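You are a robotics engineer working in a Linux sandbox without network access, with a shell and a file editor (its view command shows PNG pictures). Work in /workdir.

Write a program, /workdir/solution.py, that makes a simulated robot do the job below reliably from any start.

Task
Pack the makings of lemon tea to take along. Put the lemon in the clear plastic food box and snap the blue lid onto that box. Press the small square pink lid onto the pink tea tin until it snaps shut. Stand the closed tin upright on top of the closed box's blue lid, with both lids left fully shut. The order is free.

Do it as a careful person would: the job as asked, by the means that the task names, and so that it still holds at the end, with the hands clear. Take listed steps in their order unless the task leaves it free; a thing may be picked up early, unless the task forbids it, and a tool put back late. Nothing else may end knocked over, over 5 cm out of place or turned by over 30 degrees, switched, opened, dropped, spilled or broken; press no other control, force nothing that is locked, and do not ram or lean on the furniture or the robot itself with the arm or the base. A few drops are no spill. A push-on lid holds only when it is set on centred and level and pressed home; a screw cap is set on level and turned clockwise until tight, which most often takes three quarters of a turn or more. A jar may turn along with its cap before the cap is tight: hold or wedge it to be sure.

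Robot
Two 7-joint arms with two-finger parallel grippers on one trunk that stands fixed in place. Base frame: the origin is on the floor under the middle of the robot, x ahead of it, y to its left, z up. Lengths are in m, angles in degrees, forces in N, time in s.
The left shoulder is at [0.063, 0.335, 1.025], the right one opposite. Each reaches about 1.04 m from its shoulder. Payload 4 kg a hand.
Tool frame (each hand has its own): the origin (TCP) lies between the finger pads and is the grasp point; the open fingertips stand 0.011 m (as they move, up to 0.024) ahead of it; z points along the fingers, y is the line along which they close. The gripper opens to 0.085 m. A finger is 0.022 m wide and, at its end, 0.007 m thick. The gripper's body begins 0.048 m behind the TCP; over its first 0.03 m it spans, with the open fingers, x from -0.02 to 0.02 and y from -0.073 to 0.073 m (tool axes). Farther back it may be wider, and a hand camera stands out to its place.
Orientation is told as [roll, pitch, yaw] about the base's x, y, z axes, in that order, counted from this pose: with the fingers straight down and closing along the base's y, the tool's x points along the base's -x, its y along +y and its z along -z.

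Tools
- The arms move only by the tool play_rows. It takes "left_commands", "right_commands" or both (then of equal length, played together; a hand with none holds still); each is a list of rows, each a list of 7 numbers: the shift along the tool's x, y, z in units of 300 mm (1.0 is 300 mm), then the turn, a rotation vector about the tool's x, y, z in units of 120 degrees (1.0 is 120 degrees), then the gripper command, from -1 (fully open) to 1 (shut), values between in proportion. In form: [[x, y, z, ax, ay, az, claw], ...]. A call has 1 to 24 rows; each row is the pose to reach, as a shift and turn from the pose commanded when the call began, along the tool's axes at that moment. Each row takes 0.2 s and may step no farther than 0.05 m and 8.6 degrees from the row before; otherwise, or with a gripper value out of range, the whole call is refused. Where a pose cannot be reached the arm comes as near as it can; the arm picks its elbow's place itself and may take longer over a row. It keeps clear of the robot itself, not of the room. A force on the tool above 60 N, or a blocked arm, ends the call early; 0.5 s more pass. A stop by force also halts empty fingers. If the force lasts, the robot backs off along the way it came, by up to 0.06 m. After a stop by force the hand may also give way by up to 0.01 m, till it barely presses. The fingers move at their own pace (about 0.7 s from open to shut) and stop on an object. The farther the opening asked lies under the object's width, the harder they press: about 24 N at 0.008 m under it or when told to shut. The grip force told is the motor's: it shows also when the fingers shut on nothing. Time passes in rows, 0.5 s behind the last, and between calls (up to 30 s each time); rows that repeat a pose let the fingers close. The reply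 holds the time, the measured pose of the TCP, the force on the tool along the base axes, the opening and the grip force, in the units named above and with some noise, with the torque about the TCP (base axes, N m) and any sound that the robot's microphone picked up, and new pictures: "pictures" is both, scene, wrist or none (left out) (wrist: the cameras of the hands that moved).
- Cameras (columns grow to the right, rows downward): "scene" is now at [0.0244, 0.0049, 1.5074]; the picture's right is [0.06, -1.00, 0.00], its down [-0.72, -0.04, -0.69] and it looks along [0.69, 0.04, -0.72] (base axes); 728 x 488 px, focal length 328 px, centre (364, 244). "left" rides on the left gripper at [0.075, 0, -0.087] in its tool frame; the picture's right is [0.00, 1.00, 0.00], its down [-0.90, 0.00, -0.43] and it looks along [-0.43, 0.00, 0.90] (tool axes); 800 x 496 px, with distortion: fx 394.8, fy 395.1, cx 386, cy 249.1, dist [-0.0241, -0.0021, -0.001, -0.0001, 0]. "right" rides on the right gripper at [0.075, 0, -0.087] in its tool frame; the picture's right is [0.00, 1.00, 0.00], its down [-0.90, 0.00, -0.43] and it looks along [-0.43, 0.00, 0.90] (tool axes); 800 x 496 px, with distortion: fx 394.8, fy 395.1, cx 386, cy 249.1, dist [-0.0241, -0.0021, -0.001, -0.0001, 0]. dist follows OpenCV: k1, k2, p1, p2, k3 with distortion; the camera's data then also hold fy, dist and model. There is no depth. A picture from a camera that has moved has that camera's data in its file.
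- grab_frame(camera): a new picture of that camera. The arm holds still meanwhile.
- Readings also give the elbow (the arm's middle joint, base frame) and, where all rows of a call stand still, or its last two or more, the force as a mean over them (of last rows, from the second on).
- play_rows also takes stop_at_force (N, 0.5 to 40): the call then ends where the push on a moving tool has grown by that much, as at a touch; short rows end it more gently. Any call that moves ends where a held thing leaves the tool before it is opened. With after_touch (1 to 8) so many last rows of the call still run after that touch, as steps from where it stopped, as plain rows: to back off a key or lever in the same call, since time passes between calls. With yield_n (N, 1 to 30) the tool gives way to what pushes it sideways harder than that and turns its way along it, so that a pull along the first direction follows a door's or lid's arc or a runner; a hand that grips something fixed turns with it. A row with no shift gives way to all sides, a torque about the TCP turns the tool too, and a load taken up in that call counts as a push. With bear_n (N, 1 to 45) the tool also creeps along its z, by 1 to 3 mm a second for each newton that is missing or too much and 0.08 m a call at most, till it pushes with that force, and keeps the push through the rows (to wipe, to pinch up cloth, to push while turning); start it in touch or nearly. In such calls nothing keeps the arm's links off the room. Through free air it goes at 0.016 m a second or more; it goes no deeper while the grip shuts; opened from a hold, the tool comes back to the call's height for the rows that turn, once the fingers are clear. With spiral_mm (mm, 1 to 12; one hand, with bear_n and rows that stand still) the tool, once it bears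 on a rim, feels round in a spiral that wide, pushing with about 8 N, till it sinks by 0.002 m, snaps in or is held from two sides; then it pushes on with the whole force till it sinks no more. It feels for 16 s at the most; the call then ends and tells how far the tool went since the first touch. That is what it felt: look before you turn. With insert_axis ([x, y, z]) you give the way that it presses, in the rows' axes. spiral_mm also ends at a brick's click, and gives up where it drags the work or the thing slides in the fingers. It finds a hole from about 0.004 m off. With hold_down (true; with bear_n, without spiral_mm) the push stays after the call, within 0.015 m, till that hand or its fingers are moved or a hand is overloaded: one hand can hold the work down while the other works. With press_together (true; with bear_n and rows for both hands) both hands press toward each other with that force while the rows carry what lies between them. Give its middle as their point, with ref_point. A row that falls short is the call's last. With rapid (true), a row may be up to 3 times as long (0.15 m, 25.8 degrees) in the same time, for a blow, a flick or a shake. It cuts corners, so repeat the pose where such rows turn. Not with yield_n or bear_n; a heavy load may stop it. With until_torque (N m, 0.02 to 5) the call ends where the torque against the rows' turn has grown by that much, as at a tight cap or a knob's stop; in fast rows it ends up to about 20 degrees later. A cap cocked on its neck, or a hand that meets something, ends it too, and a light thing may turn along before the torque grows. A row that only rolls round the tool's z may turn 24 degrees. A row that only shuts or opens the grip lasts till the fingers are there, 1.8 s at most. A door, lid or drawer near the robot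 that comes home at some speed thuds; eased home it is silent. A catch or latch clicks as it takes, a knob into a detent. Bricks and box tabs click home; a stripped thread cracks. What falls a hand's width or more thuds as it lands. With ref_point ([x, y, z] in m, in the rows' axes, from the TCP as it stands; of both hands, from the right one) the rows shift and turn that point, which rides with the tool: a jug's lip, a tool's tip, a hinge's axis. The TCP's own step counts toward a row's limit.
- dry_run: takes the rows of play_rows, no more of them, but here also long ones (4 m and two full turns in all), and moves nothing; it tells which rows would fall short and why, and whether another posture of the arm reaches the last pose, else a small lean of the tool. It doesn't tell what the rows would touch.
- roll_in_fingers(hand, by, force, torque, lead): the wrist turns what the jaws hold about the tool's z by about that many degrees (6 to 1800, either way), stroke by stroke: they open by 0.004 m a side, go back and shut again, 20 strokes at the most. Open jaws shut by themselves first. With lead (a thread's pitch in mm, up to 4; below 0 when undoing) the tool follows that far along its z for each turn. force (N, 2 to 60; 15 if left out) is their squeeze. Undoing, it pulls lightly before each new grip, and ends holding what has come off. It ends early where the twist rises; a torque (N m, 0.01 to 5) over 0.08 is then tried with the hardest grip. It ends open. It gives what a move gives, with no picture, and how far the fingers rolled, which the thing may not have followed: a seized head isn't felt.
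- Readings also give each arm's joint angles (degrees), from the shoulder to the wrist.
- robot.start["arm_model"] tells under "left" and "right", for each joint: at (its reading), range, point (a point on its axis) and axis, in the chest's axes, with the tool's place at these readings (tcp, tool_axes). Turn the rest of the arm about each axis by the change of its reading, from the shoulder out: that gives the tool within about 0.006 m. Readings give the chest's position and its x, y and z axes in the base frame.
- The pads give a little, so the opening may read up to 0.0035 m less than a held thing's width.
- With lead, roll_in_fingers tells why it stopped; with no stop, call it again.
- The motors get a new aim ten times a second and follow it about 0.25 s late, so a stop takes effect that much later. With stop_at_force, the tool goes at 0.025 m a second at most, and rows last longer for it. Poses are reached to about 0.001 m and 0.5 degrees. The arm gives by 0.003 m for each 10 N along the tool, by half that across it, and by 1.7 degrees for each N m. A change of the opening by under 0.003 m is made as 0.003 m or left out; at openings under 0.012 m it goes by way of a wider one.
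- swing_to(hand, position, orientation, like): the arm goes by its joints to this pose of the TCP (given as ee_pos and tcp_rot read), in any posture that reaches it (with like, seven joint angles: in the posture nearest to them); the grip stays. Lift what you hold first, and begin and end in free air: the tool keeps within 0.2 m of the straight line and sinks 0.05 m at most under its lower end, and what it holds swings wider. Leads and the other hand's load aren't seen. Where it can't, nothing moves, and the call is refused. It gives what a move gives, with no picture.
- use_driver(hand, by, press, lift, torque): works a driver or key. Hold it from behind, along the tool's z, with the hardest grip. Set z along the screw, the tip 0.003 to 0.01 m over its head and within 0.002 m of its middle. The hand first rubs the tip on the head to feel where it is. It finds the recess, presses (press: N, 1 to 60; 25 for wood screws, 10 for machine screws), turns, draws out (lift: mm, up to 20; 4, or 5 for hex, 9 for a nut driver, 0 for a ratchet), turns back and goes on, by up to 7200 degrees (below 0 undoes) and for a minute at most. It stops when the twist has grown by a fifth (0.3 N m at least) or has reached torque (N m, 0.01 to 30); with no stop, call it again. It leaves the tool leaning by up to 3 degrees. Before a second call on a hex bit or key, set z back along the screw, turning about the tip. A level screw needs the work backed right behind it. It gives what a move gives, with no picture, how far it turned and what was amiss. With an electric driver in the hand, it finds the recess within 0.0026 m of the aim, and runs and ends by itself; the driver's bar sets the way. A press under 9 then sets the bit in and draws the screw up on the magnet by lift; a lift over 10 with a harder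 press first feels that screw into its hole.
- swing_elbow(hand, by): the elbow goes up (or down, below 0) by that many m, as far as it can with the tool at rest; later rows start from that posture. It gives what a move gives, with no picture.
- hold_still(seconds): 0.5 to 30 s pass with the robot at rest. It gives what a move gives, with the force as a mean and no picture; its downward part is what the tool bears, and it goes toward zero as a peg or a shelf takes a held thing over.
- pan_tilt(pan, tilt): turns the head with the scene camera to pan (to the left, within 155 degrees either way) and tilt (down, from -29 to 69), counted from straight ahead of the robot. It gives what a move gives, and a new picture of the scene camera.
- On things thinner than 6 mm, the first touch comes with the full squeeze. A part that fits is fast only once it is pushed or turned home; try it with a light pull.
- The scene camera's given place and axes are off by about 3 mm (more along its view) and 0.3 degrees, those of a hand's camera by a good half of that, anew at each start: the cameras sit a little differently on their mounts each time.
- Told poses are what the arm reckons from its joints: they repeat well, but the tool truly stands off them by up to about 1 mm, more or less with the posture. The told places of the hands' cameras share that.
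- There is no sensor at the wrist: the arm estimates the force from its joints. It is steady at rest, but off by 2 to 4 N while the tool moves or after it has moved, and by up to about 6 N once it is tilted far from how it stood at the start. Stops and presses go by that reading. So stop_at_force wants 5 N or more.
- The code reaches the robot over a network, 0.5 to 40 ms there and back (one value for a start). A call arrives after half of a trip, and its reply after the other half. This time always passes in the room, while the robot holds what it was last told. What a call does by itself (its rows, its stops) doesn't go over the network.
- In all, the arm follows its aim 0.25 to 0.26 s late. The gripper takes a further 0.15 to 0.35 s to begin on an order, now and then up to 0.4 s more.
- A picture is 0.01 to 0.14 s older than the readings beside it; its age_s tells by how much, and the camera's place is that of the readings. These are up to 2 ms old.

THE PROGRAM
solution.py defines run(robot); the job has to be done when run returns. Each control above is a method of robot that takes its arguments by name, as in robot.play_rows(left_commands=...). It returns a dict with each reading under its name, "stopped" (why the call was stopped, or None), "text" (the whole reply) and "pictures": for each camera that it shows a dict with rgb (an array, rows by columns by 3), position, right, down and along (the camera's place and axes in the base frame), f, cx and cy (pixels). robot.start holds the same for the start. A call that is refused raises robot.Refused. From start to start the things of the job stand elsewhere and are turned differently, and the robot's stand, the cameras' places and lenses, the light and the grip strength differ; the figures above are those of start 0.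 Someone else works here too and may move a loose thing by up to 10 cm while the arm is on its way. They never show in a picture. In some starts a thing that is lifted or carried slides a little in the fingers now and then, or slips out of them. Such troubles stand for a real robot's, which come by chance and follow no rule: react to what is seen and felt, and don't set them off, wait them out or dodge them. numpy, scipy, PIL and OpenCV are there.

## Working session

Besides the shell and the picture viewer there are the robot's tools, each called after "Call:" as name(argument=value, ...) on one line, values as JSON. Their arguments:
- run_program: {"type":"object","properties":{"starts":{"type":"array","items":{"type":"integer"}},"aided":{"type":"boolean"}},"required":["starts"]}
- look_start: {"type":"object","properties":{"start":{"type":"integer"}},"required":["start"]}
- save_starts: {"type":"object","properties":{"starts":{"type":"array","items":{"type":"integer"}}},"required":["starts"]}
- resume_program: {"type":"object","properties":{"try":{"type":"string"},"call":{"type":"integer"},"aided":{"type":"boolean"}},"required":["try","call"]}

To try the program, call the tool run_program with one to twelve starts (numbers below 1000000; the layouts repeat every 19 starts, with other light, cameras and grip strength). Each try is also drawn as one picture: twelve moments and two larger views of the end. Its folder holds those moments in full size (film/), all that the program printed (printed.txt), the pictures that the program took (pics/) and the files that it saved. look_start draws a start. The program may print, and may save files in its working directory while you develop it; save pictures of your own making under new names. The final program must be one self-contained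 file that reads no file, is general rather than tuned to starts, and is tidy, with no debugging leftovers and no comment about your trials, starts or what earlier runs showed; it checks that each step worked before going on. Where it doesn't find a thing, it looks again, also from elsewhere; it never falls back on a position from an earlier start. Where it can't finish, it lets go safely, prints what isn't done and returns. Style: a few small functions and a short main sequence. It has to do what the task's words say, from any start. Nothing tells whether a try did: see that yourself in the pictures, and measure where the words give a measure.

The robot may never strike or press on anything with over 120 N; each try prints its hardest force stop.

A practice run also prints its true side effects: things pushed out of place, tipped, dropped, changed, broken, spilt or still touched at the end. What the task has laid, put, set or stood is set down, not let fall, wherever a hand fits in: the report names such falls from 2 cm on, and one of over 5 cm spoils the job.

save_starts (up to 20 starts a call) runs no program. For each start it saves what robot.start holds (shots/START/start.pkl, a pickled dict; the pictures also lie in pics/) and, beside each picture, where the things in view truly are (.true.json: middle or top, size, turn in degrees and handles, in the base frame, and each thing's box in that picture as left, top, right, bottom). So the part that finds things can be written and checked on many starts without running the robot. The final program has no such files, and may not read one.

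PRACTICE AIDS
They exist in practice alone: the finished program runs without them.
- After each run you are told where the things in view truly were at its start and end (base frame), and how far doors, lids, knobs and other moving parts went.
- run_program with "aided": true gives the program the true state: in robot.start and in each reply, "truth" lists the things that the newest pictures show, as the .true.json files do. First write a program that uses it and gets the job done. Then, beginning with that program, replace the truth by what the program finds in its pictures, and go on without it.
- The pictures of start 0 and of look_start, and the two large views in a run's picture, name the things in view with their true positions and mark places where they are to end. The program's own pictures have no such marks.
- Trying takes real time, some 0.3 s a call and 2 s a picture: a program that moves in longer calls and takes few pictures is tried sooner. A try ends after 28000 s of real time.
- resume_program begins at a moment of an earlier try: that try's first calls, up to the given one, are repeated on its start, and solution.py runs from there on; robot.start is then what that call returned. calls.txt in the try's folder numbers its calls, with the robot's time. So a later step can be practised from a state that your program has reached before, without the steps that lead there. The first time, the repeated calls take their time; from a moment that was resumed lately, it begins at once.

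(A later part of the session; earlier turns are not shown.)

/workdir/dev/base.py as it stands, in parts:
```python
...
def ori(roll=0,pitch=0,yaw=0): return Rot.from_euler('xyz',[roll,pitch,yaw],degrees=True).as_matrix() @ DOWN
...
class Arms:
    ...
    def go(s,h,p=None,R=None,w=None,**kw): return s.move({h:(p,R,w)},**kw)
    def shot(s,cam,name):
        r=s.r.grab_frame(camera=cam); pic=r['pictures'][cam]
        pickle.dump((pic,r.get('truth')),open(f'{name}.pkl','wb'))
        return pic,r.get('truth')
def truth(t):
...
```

```bash
cd /workdir/runs/002_start0; ls . pics film; head -40 printed.txt; cat calls.txt | head -30
```

```text
.:
blue_far.pkl
blue_obl.pkl
blue_obl2.pkl
blue_top.pkl
box_obl.pkl
box_top.pkl
calls.txt
film
film.png
pics
pink_far.pkl
pink_obl.pkl
pink_top.pkl
printed.txt
solution.py
tin_obl.pkl
tin_top.pkl

film:
00_0s.png
01_0s.png
02_5s.png
03_5s.png
04_10s.png
05_10s.png
06_18s.png
07_18s.png
08_24s.png
09_24s.png
10_28s.png
11_28s.png

pics:
000_left.json
000_left.png
000_right.json
000_right.png
000_scene.json
000_scene.png
002_right.json
002_right.png
005_right.json
005_right.png
007_right.json
007_right.png
010_right.json
010_right.png
012_right.json
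012_right.png
014_right.json
014_right.png
018_left.json
018_left.png
020_left.json
020_left.png
023_left.json
023_left.png
025_left.json
025_left.png
027_left.json
027_left.png
{'lemon': (array([0.775, 0.527, 0.788]), 41.0, 0, [0.76, 0.817]), 'box': (array([0.739, 0.035, 0.791]), 136.0, 0, [0.76, 0.823]), 'tin': (array([0.665, 0.242, 0.816]), 57.0, 0, [0.76, 0.873]), 'blue': (array([ 0.77 , -0.25 ,  0.768]), -90.0, 0, [0.76, 0.777]), 'pink': (array([0.75 , 0.35 , 0.769]), -90.0, 0, [0.76, 0.778])}
blue_top [ 0.79918328 -0.25        0.9074853 ]
right err [-138.8   62.8   51. ] pos [0.6604, -0.1872, 0.9585] [-0.2, 15.0, -0.1] F [-1.0, 1.4, -0.4] op 0.0851 0.2 [11.4, 68.1, -5.8, 8.3, 2.1, 118.3, 166.4] None
time_s: 2.8
left_ee_pos: [0.4904, 0.3904, 1.0729]
left_tcp_rot: [0.0, 0.0, -0.1]
left_contact_force: [-1.0, -0.2, -0.2]
left_moment: [0.1, -0.13, 0.13]
left_opening: 0.0851
left_gripper_force: 0.0
left_joint angles: [32.5, 24.1, 62.6, 82.6, -21.3, 86.0, -150.6]
left_elbow: [0.2138, 0.2418, 1.4059]
right_ee_pos: [0.6604, -0.1872, 0.9585]
right_tcp_rot: [-0.2, 15.0, -0.1]
right_contact_force: [-1.0, 1.4, -0.4]
right_moment: [-0.18, -0.21, -0.02]
right_opening: 0.0851
right_gripper_force: 0.2
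right_joint angles: [11.4, 68.1, -5.8, 8.3, 2.1, 118.3, 166.4]
right_elbow: [0.4431, -0.2579, 1.183]
right hand out of reach, approached as far as the arm can: row 7 (row 7: joint 6 at its end (1 is at the shoulder); short by 0.013 m and 1.0 degrees)
right joints allow a turn about the tool's z of: [340.0, -10.0]
chest position: [-0.0001, 0.0, 1.0248]
chest axes: [[1.0, 0.0, 0.0], [0.0, 1.0, 0.0], [0.0, 0.0, 1.0]]
head pan, tilt: [3.5, 46.0] dict_keys(['stopped', 'text', 'time_s', 'left_ee_pos', 'left_tcp_rot', 'left_contact_force', 'left_moment', 'left_opening', 'left_gripper_force', 'left_joint angles', 'left_elbow', 'right_ee_pos', 'right_tcp_rot', 'right_contact_force', 'right_moment', 'right_opening', 'right_gripper_force', 'right_joint angles', 'right_elbow', 'right hand out of reach, approached as far as the arm can', "right joints allow a turn about the tool's z of", 'chest position', 'chest axes', 'head pan, tilt', 'truth', 'pictures'])
blue_obl [ 0.70504681 -0.25        0.86091501]
right err [-0.   0.8  0.7] pos [0.705, -0.2492, 0.8616] [0.3, -25.1, 0.0] F [-2.0, -1.3, -0.4] op 0.0851 0.1 [-1.0, 42.5, -16.1, 87.8, 30.6, 28.7, 147.2] None
blue_obl2 [ 0.61637833 -0.25        0.84522984]
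right err [0.5 1.1 0.8] pos [0.6169, -0.2489, 0.846] [0.6, -48.1, -0.5] F [-1.8, -1.3, -1.1] op 0.0851 0.1 [43.3, 44.1, 42.0, 128.9, 19.9, -34.6, 135.5] None
blue_far [ 0.6945  -0.25     0.99705]
right err [-0.8 -0.3  0.8] pos [0.6937, -0.2503, 0.9978] [0.5, -0.1, 0.1] F [-0.3, -0.5, -1.2] op 0.0851 0.0 [-1.4, 52.9, -30.0, 36.3, 23.1, 94.1, 164.2] None
box_top [0.76777888 0.035      0.98049139]
right err [ -61.2 -236.3   13.3] pos [0.7066, -0.2013, 0.9938] [0.4, 4.0, -0.1] F [0.0, 1.0, -0.8] op 0.0851 0.1 [9.8, 66.5, -26.8, 4.5, 24.6, 113.3, 167.5] None
box_obl [0.63961733 0.035      0.93131091]
right err [-0.5 -1.   0.4] pos [0.6391, 0.034, 0.9317] [-0.3, -20.2, 0.1] F [-1.6, -2.1, -0.7] op 0.0851 0.1 [28.7, 46.9, -19.7, 62.5, 32.0, 60.0, 126.3] None
right err [0.9 0.2 0.7] pos [0.5009, -0.3998, 1.0507] [-0.2, 0.1, 0.2] F [-0.6, -0.5, -1.2] op 0.0851 0.0 [-35.1, 23.9, -39.8, 81.1, 15.5, 80.5, 175.3] None
pink_top [0.77918328 0.35       0.9084853 ]
left err [-115.1   16.7   65.2] pos [0.6641, 0.3667, 0.9737] [0.0, 15.0, -0.1] F [-1.2, 1.8, 0.0] op 0.0851 0.0 [1.4, 63.8, 35.8, 16.5, -30.0, 117.4, -170.7] None
pink_obl [0.71332408 0.37117485 0.85319301]
left err [ 0.5 -1.1  1.7] pos [0.7138, 0.3701, 0.8549] [0.0, -19.9, -30.2] F [-1.4, 1.3, -0.7] op 0.0851 0.1 [4.3, 48.1, 26.2, 76.8, -43.6, 50.6, -112.2] None
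1 2.8 s play_rows
2 2.8 s grab_frame
3 5.2 s play_rows
4 5.2 s grab_frame
5 7.2 s play_rows
6 7.2 s grab_frame
7 10.5 s play_rows
8 10.5 s grab_frame
9 12.1 s play_rows
10 12.1 s grab_frame
11 14.5 s play_rows
12 14.5 s grab_frame
13 18.2 s play_rows
14 20.4 s play_rows
15 20.4 s grab_frame
16 22.3 s play_rows
17 22.3 s grab_frame
18 23.9 s play_rows
19 23.9 s grab_frame
20 25.5 s play_rows
21 25.5 s grab_frame
22 27.6 s play_rows
23 27.6 s grab_frame
```

```bash
cd /workdir; cat > mont.py <<'E'
import sys
from PIL import Image
out=sys.argv[1]; cols=int(sys.argv[2]); sc=float(sys.argv[3]); fs=sys.argv[4:]
ims=[Image.open(f) for f in fs]
w=int(max(i.width for i in ims)*sc); h=int(max(i.height for i in ims)*sc)
M=Image.new('RGB',(w*cols,h*((len(ims)+cols-1)//cols)))
for j,i in enumerate(ims): M.paste(i.resize((int(i.width*sc),int(i.height*sc)),Image.LANCZOS),(w*(j%cols),h*(j//cols)))
M.save(out)
E
cd runs/002_start0/pics; python3 /workdir/mont.py /workdir/pics/a.png 2 1 002_right.png 005_right.png 007_right.png 010_right.png 012_right.png 014_right.png;  python3 /workdir/mont.py /workdir/pics/b.png 2 1 020_left.png 023_left.png 025_left.png 027_left.png
```

```text
(no output)
```

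View /workdir/pics/a.png

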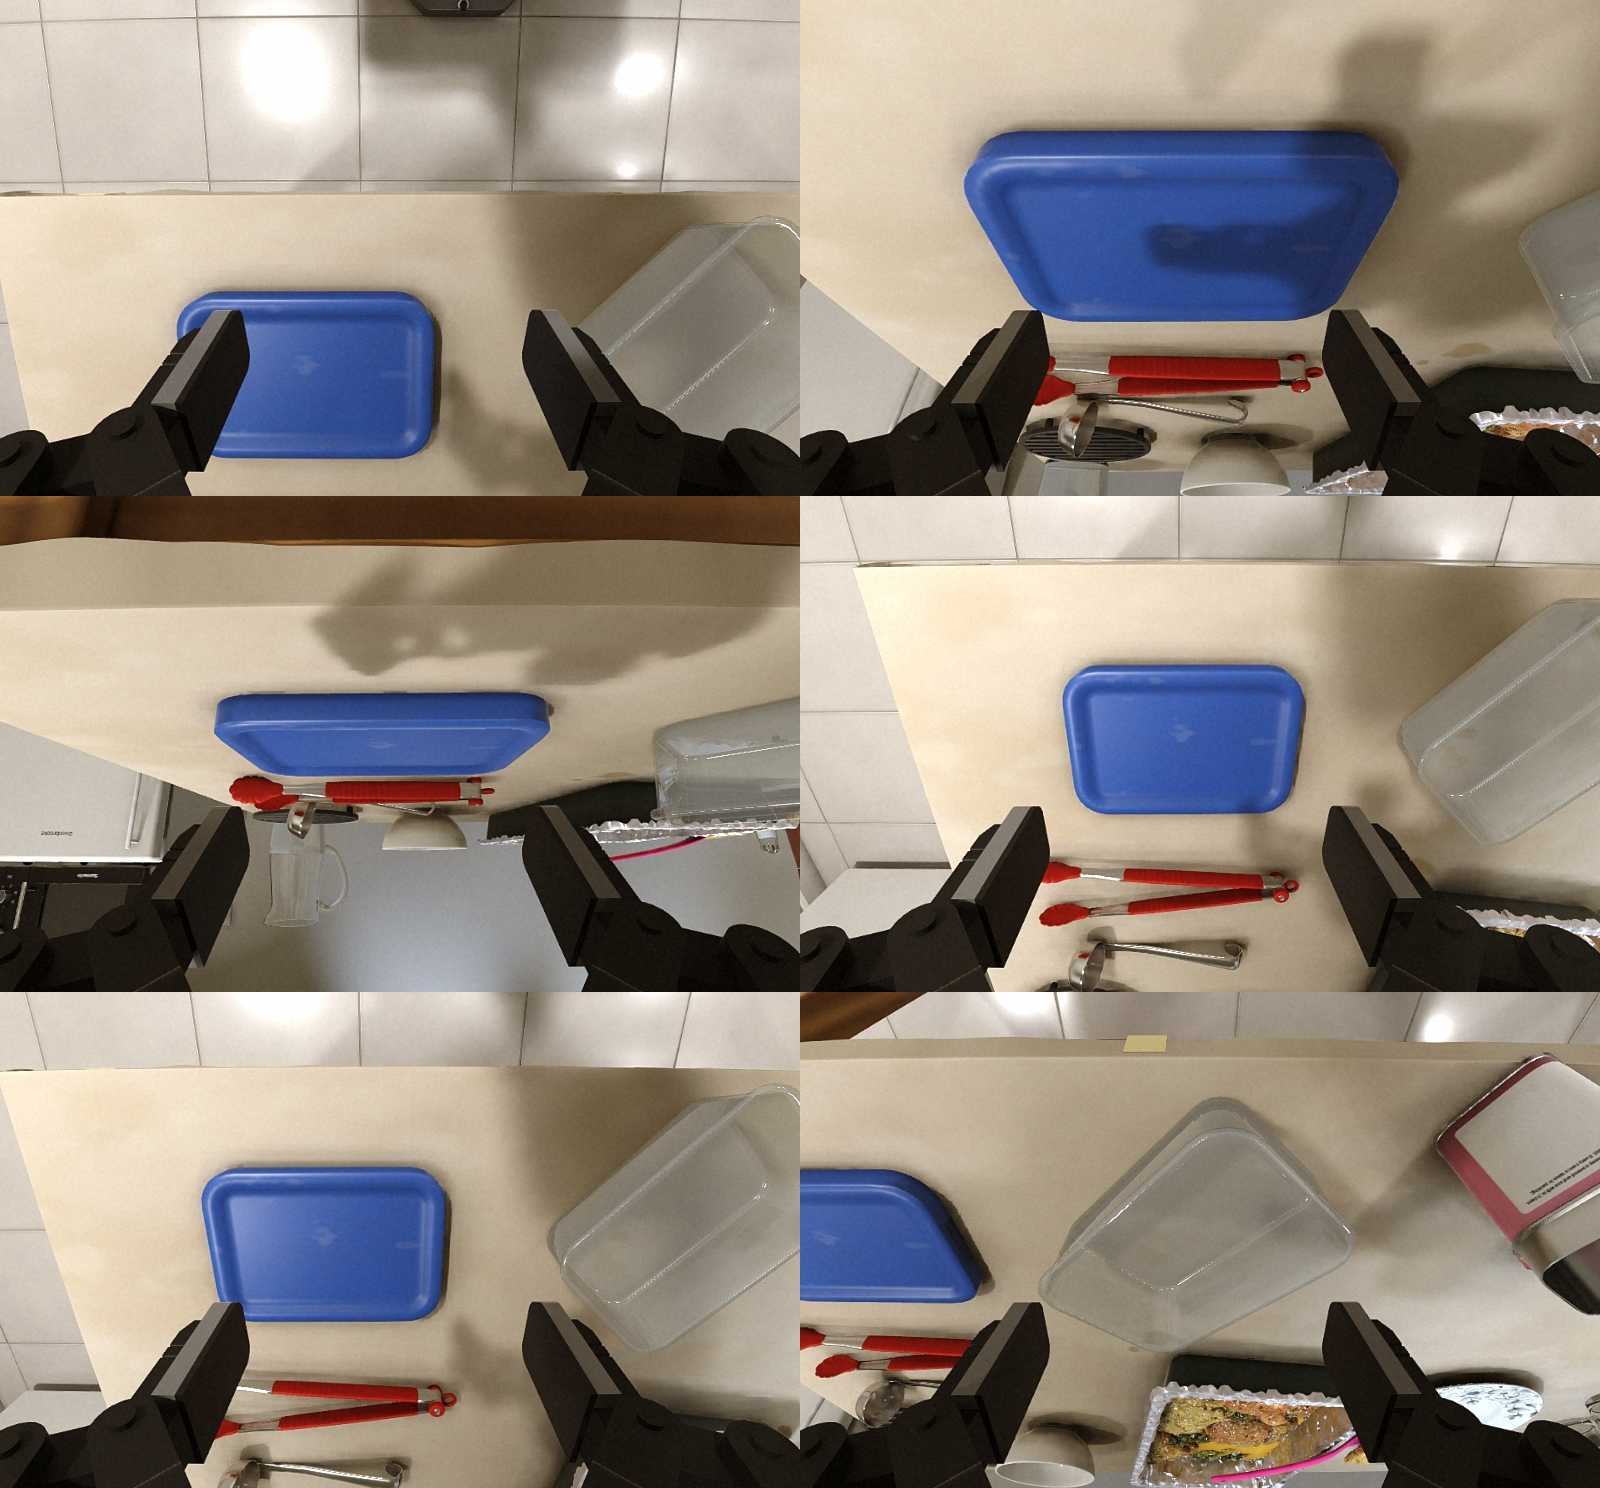

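View /workdir/pics/b.png

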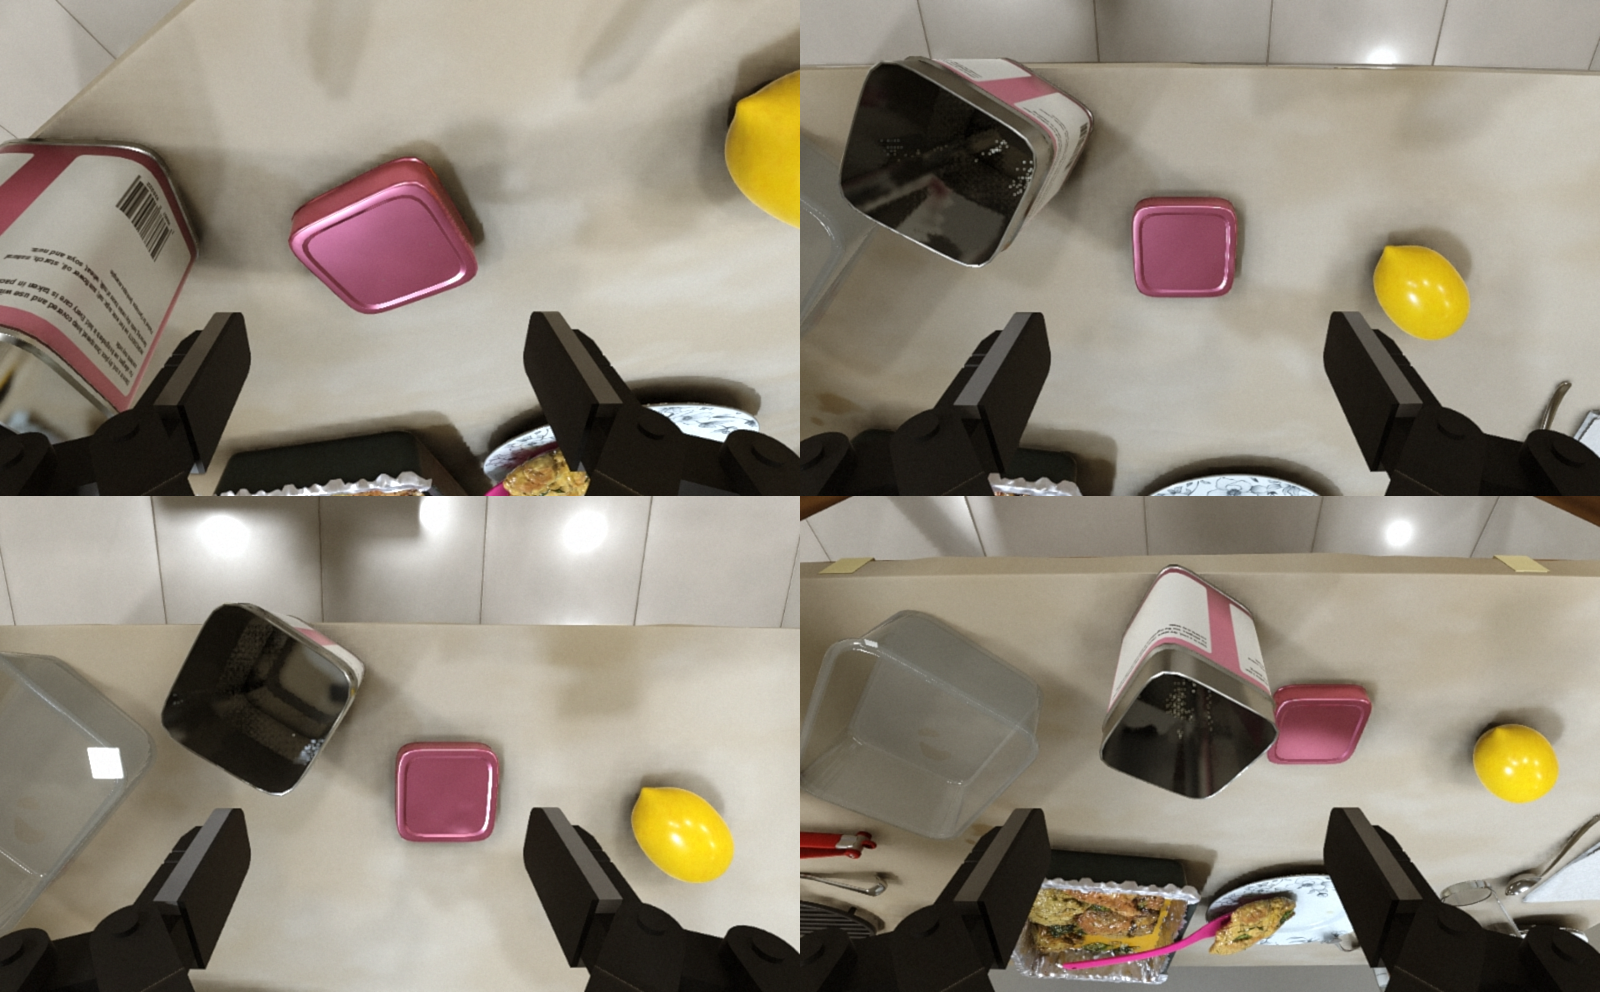

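```bash
cd /workdir; cat > dev/vis.py <<'E'
import numpy as np, cv2, pickle, json
def load(png):
    d=json.load(open(png[:-4]+'.json')); d={k:(np.array(v) if isinstance(v,list) else v) for k,v in d.items()}
    d['rgb']=cv2.imread(png)[:,:,::-1].copy(); return d
def project(pic,P):
    d=np.asarray(P)-pic['position']; z=d@pic['along']; x=d@pic['right']/z; y=d@pic['down']/z
    k1,k2,p1,p2,k3=pic.get('dist',np.zeros(5)); r=x*x+y*y; g=1+r*(k1+r*(k2+r*k3))
    return np.stack([(x*g+2*p1*x*y+p2*(r+2*x*x))*pic['f']+pic['cx'],(y*g+p1*(r+2*y*y)+2*p2*x*y)*pic.get('fy',pic['f'])+pic['cy']],-1)
def ortho(pic,c,yaw,z,half,res):
    a=np.arange(-half[0],half[0],res); b=np.arange(-half[1],half[1],res)
    U,V=np.meshgrid(a,b); cs,sn=np.cos(np.radians(yaw)),np.sin(np.radians(yaw))
    P=np.stack([c[0]+cs*U-sn*V,c[1]+sn*U+cs*V,np.full_like(U,z)],-1)
    uv=project(pic,P).astype(np.float32)
    return cv2.remap(pic['rgb'],uv[...,0],uv[...,1],cv2.INTER_CUBIC)
def rrect(L,W,r,n=8):
    pts=[]
    for k,(sx,sy) in enumerate([(1,1),(-1,1),(-1,-1),(1,-1)]):
        for a in np.linspace(0,np.pi/2,n)+k*np.pi/2: pts.append([sx*(L/2-r)+r*np.cos(a),sy*(W/2-r)+r*np.sin(a)])
    return np.array(pts)
def place(pts,c,yaw,z):
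    cs,sn=np.cos(np.radians(yaw)),np.sin(np.radians(yaw))
    return np.c_[c[0]+cs*pts[:,0]-sn*pts[:,1],c[1]+sn*pts[:,0]+cs*pts[:,1],np.full(len(pts),z)]
def crop(pic,loops,sc=4,m=15,off=0.5,size=None):
    uv=[project(pic,l) for l in loops]; a=np.vstack(uv); lo=np.maximum(a.min(0)-m,0).astype(int); hi=(a.max(0)+m).astype(int)
    im=pic['rgb'][lo[1]:hi[1],lo[0]:hi[0]]
    if size: sc=size/max(im.shape[:2])
    im=cv2.resize(im,None,fx=sc,fy=sc,interpolation=cv2.INTER_CUBIC)
    for u in uv: cv2.polylines(im,[(((u-lo+off)*sc-0.5)*16).astype(np.int32)],True,(0,255,0),1,cv2.LINE_AA,4)
    return im
def tile(ims,cols,out):
    h=max(i.shape[0] for i in ims); w=max(i.shape[1] for i in ims)
    M=np.zeros((h*((len(ims)+cols-1)//cols),w*cols,3),np.uint8)
    for j,i in enumerate(ims):
        if i.ndim==2: i=np.dstack([i]*3)
        M[h*(j//cols):h*(j//cols)+i.shape[0],w*(j%cols):w*(j%cols)+i.shape[1]]=i
    cv2.imwrite(out,M[:,:,::-1])
E
cat > t.py <<'E'
from dev.vis import *
D='runs/002_start0/pics/'
ims=[]
for f in ['020_left','023_left','025_left']:
    p=load(D+f+'.png'); ims.append(crop(p,[place(rrect(.082,.082,.014),[.75,.35],0,z) for z in (.76,.778)],size=500))
for f in ['027_left','023_left','025_left']:
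    p=load(D+f+'.png'); ims.append(crop(p,[place(rrect(.074,.074,.012),[.665,.242],57,z) for z in (.76,.873)],size=500))
tile(ims,3,'pics/a.png')
ims=[]
for f in ['005_right','010_right']:
    p=load(D+f+'.png'); ims.append(crop(p,[place(rrect(.2,.14,.025),[.77,-.25],90,z) for z in (.76,.777)],size=750))
for f in ['014_right','027_left']:
    p=load(D+f+'.png'); ims.append(crop(p,[place(rrect(.192,.132,.022),[.739,.035],136,z) for z in (.823,)]+[place(rrect(.172,.112,.018),[.739,.035],136,.76)],size=750))
tile(ims,2,'pics/b.png')
E
python3 t.py
```

```text
(no output)
```

View /workdir/pics/a.png

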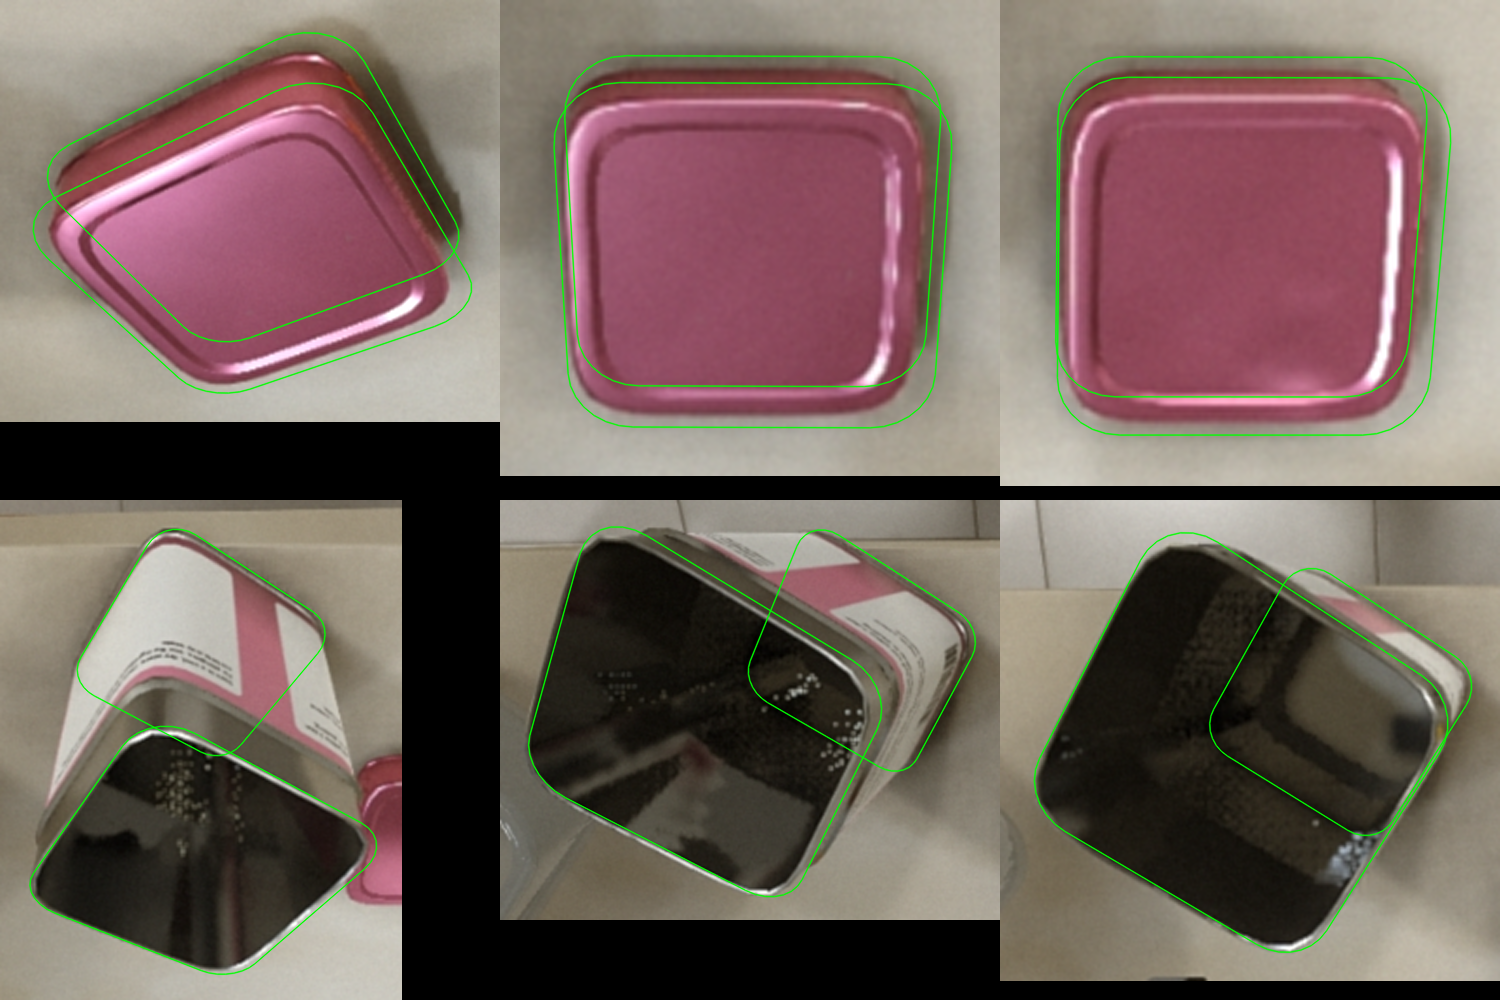

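View /workdir/pics/b.png

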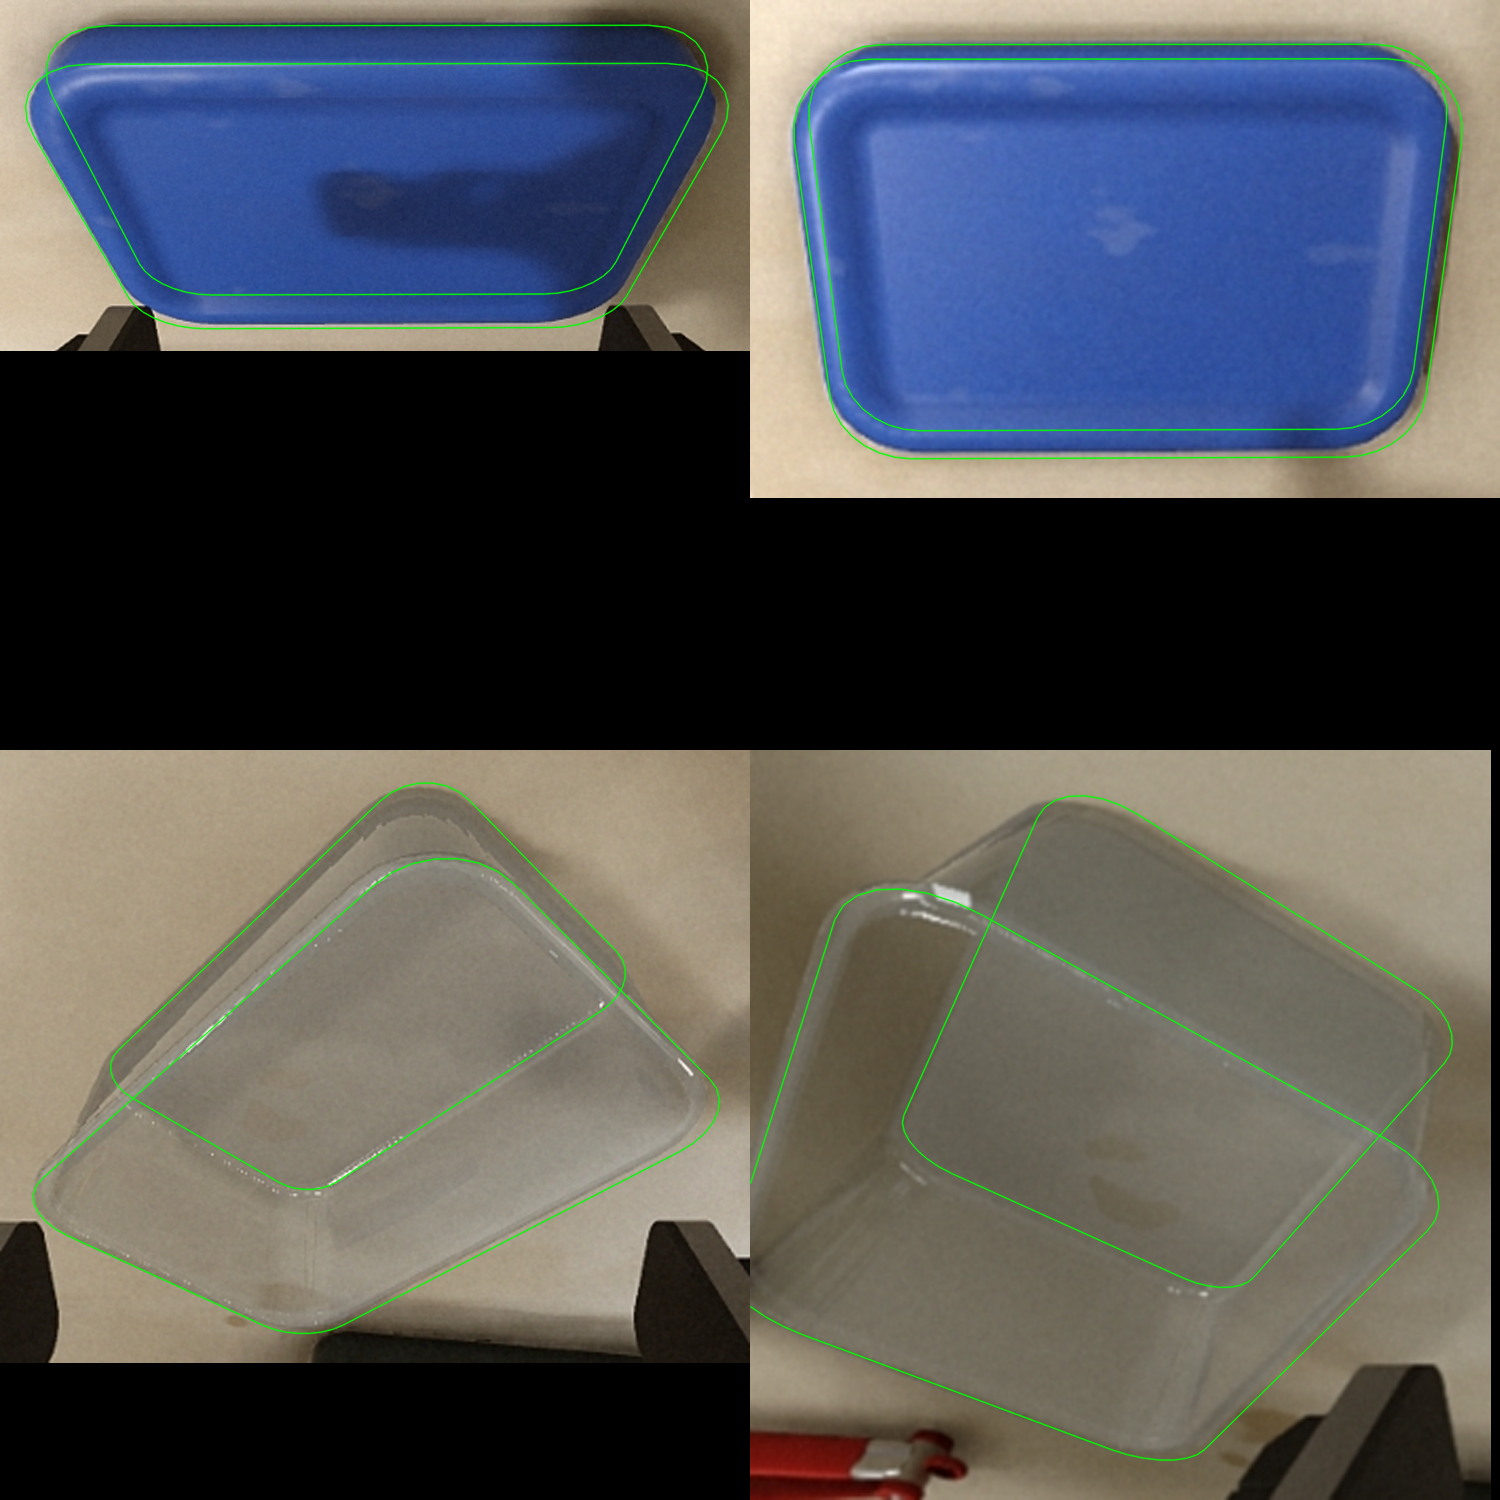

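```bash
cd /workdir; cat > dev/e2.py <<'E'
def probe(A,h,x,y,R,name):
    A.go(h,[x,y,0.815],R)
    r=A.go(h,[x,y,0.77],step=0.002,stop_at_force=6)
    print('PROBE',name,r[h+'_ee_pos'],r[h+'_contact_force'])
    r=A.go(h,hold=8,bear_n=8)
    print('BEAR',name,r[h+'_ee_pos'],r[h+'_contact_force'])
    if name=='table': print(r['text'])
    A.go(h,[x,y,0.815],R)
def run(robot):
    A=Arms(robot); T=truth(robot.start['truth']); print(T)
    b=T['blue'][0]; R=ori()
    A.go('right',[b[0],b[1],0.85],R,0)
    probe(A,'right',b[0],b[1]-0.13,R,'table')
    probe(A,'right',b[0],b[1]-0.097,R,'rim')
    probe(A,'right',b[0],b[1]-0.080,R,'rim80')
    probe(A,'right',b[0],b[1]-0.07,R,'rim70')
    probe(A,'right',b[0],b[1],R,'mid')
    p=T['pink'][0]
    A.go('left',[p[0],p[1],0.95],R,0.085)
    A.go('left',[p[0],p[1],0.80],R,0.085)
    A.shot('left','p1')
    A.go('left',[p[0],p[1],0.765],R,step=0.002,stop_at_force=6)
    A.shot('left','p2')
    A.go('left',A.p['left']+[0,0,0.003],R)
    A.go('left',w=0)
    print(A.last['text'])
    A.shot('left','p3')
    A.go('left',[p[0],p[1],0.92],R)
    print(truth(A.shot('left','p4')[1]))
    t=T['tin'][0]; R=ori(0,0,T['tin'][1]-90)
    A.go('left',[t[0],t[1],0.92],R)
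    print(truth(A.shot('left','p5')[1]))
    A.go('left',[t[0],t[1],0.86],R,step=0.002,stop_at_force=6)
    print(A.last['text'])
    print(truth(A.shot('left','p6')[1]))
    for f in (10,20,30,40):
        A.go('left',hold=8,bear_n=f)
        print([l for l in A.last['text'].split('\n') if not l.startswith(('left_','right_','chest','head'))])
        print(truth(A.shot('left','p7')[1]))
    A.go('left',w=0.085)
    A.go('left',[t[0],t[1],0.95],R)
    print(truth(A.shot('left','p8')[1]))
E
cat dev/base.py dev/e2.py > solution.py
```

```text
(no output)
```

Call:
run_program(starts=[0], aided=true)

```text
start 0: the program ran to its end; ended at 69 s after 46 calls; force stops 0; side effects: none; picture: runs/003_start0/film.png
truly, at the start (base frame, m): lemon middle [0.775, 0.527, 0.788], turned 41.0 degrees; food box top [0.739, 0.035, 0.764], turned 136.0 degrees; food box middle [0.739, 0.035, 0.791], turned 136.0 degrees; tea tin middle [0.665, 0.242, 0.816], turned 57.0 degrees; lid middle [0.77, -0.25, 0.768], turned -90.0 degrees; lid middle [0.75, 0.35, 0.769], turned -90.0 degrees
truly, at the end (base frame, m): lemon middle [0.775, 0.527, 0.788], turned 41.0 degrees; food box top [0.739, 0.035, 0.764], turned 136.0 degrees; food box middle [0.739, 0.035, 0.791], turned 136.0 degrees; tea tin middle [0.667, 0.242, 0.816], turned 57.0 degrees; lid middle [0.77, -0.25, 0.768], turned -90.0 degrees; lid middle [0.667, 0.242, 0.867], turned -123.0 degrees; tongs middle [0.953, -0.276, 0.775], turned -88.0 degrees; sauce ladle middle [1.042, -0.28, 0.79], turned -90.0 degrees; baked chicken thigh middle [1.05, 0.154, 0.776]; baked chicken thigh middle [1.103, 0.041, 0.775]; trivet middle [1.195, -0.385, 0.769], turned -90.0 degrees
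([ 0.77 , -0.25 ,  0.768]), -90.0, 0, [0.76, 0.777]), 'pink': (array([0.666, 0.242, 0.882]), -123.0, 0, [0.872, 0.891])}
left err [  0.5  -0.3 -23.3] pos [0.6667, 0.2417, 0.8631] [0.2, -0.3, -33.0] F [-4.8, 1.8, 11.0] op 0.0813 23.3 [27.4, 54.8, 44.2, 64.3, -36.5, 73.6, -133.5] None
['time_s: 60.8', "left joints allow a turn about the tool's z of: [350.0, -50.0]"]
{'lemon': (array([0.775, 0.527, 0.788]), 41.0, 0, [0.76, 0.817]), 'box': (array([0.739, 0.035, 0.791]), 136.0, 0, [0.76, 0.823]), 'tin': (array([0.666, 0.242, 0.816]), 57.0, 0, [0.76, 0.873]), 'blue': (array([ 0.77 , -0.25 ,  0.768]), -90.0, 0, [0.76, 0.777]), 'pink': (array([0.666, 0.242, 0.868]), -123.0, 0, [0.859, 0.877])}
left err [  1.1  -0.7 -23. ] pos [0.6678, 0.241, 0.8401] [0.4, -0.6, -33.1] F [-5.8, -0.5, 26.0] op 0.0832 21.7 [27.4, 56.3, 43.4, 65.9, -37.4, 70.4, -132.7] None
['time_s: 63.1', "left joints allow a turn about the tool's z of: [360.0, -50.0]", 'heard: snap']
{'lemon': (array([0.775, 0.527, 0.788]), 41.0, 0, [0.76, 0.817]), 'box': (array([0.739, 0.035, 0.791]), 136.0, 0, [0.76, 0.823]), 'tin': (array([0.666, 0.242, 0.816]), 57.0, 0, [0.76, 0.873]), 'blue': (array([ 0.77 , -0.25 ,  0.768]), -90.0, 0, [0.76, 0.777]), 'pink': (array([0.666, 0.242, 0.867]), -123.0, 0, [0.858, 0.876])}
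left err [ 0.8 -0.4 -1.1] pos [0.6686, 0.2406, 0.839] [0.1, -1.2, -33.2] F [-6.8, 2.2, 39.0] op 0.0844 21.3 [27.1, 56.1, 43.0, 66.3, -37.8, 69.8, -132.2] None
['time_s: 65.4', "left joints allow a turn about the tool's z of: [360.0, -50.0]"]
{'lemon': (array([0.775, 0.527, 0.788]), 41.0, 0, [0.76, 0.817]), 'box': (array([0.739, 0.035, 0.791]), 136.0, 0, [0.76, 0.823]), 'tin': (array([0.666, 0.242, 0.816]), 57.0, 0, [0.76, 0.873]), 'blue': (array([ 0.77 , -0.25 ,  0.768]), -90.0, 0, [0.76, 0.777]), 'pink': (array([0.666, 0.242, 0.867]), -123.0, 0, [0.858, 0.876])}
left err [ 0.5  0.2 -0.1] pos [0.6691, 0.2408, 0.8389] [0.0, -1.1, -33.1] F [-1.7, 1.4, 2.0] op 0.0851 0.0 [27.0, 56.1, 42.9, 66.2, -37.7, 69.9, -132.3] None
left err [ -0.6   0.7 -25.8] pos [0.6644, 0.2427, 0.9242] [0.1, 1.1, -32.8] F [-1.1, 0.6, 1.6] op 0.0851 0.0 [26.4, 51.9, 44.9, 57.4, -33.4, 82.8, -136.7] None
{'lemon': (array([0.775, 0.527, 0.788]), 41.0, 0, [0.76, 0.817]), 'box': (array([0.739, 0.035, 0.791]), 136.0, 0, [0.76, 0.823]), 'tin': (array([0.667, 0.242, 0.816]), 57.0, 0, [0.76, 0.873]), 'blue': (array([ 0.77 , -0.25 ,  0.768]), -90.0, 0, [0.76, 0.777]), 'pink': (array([0.667, 0.242, 0.867]), -123.0, 0, [0.858, 0.876])}
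```

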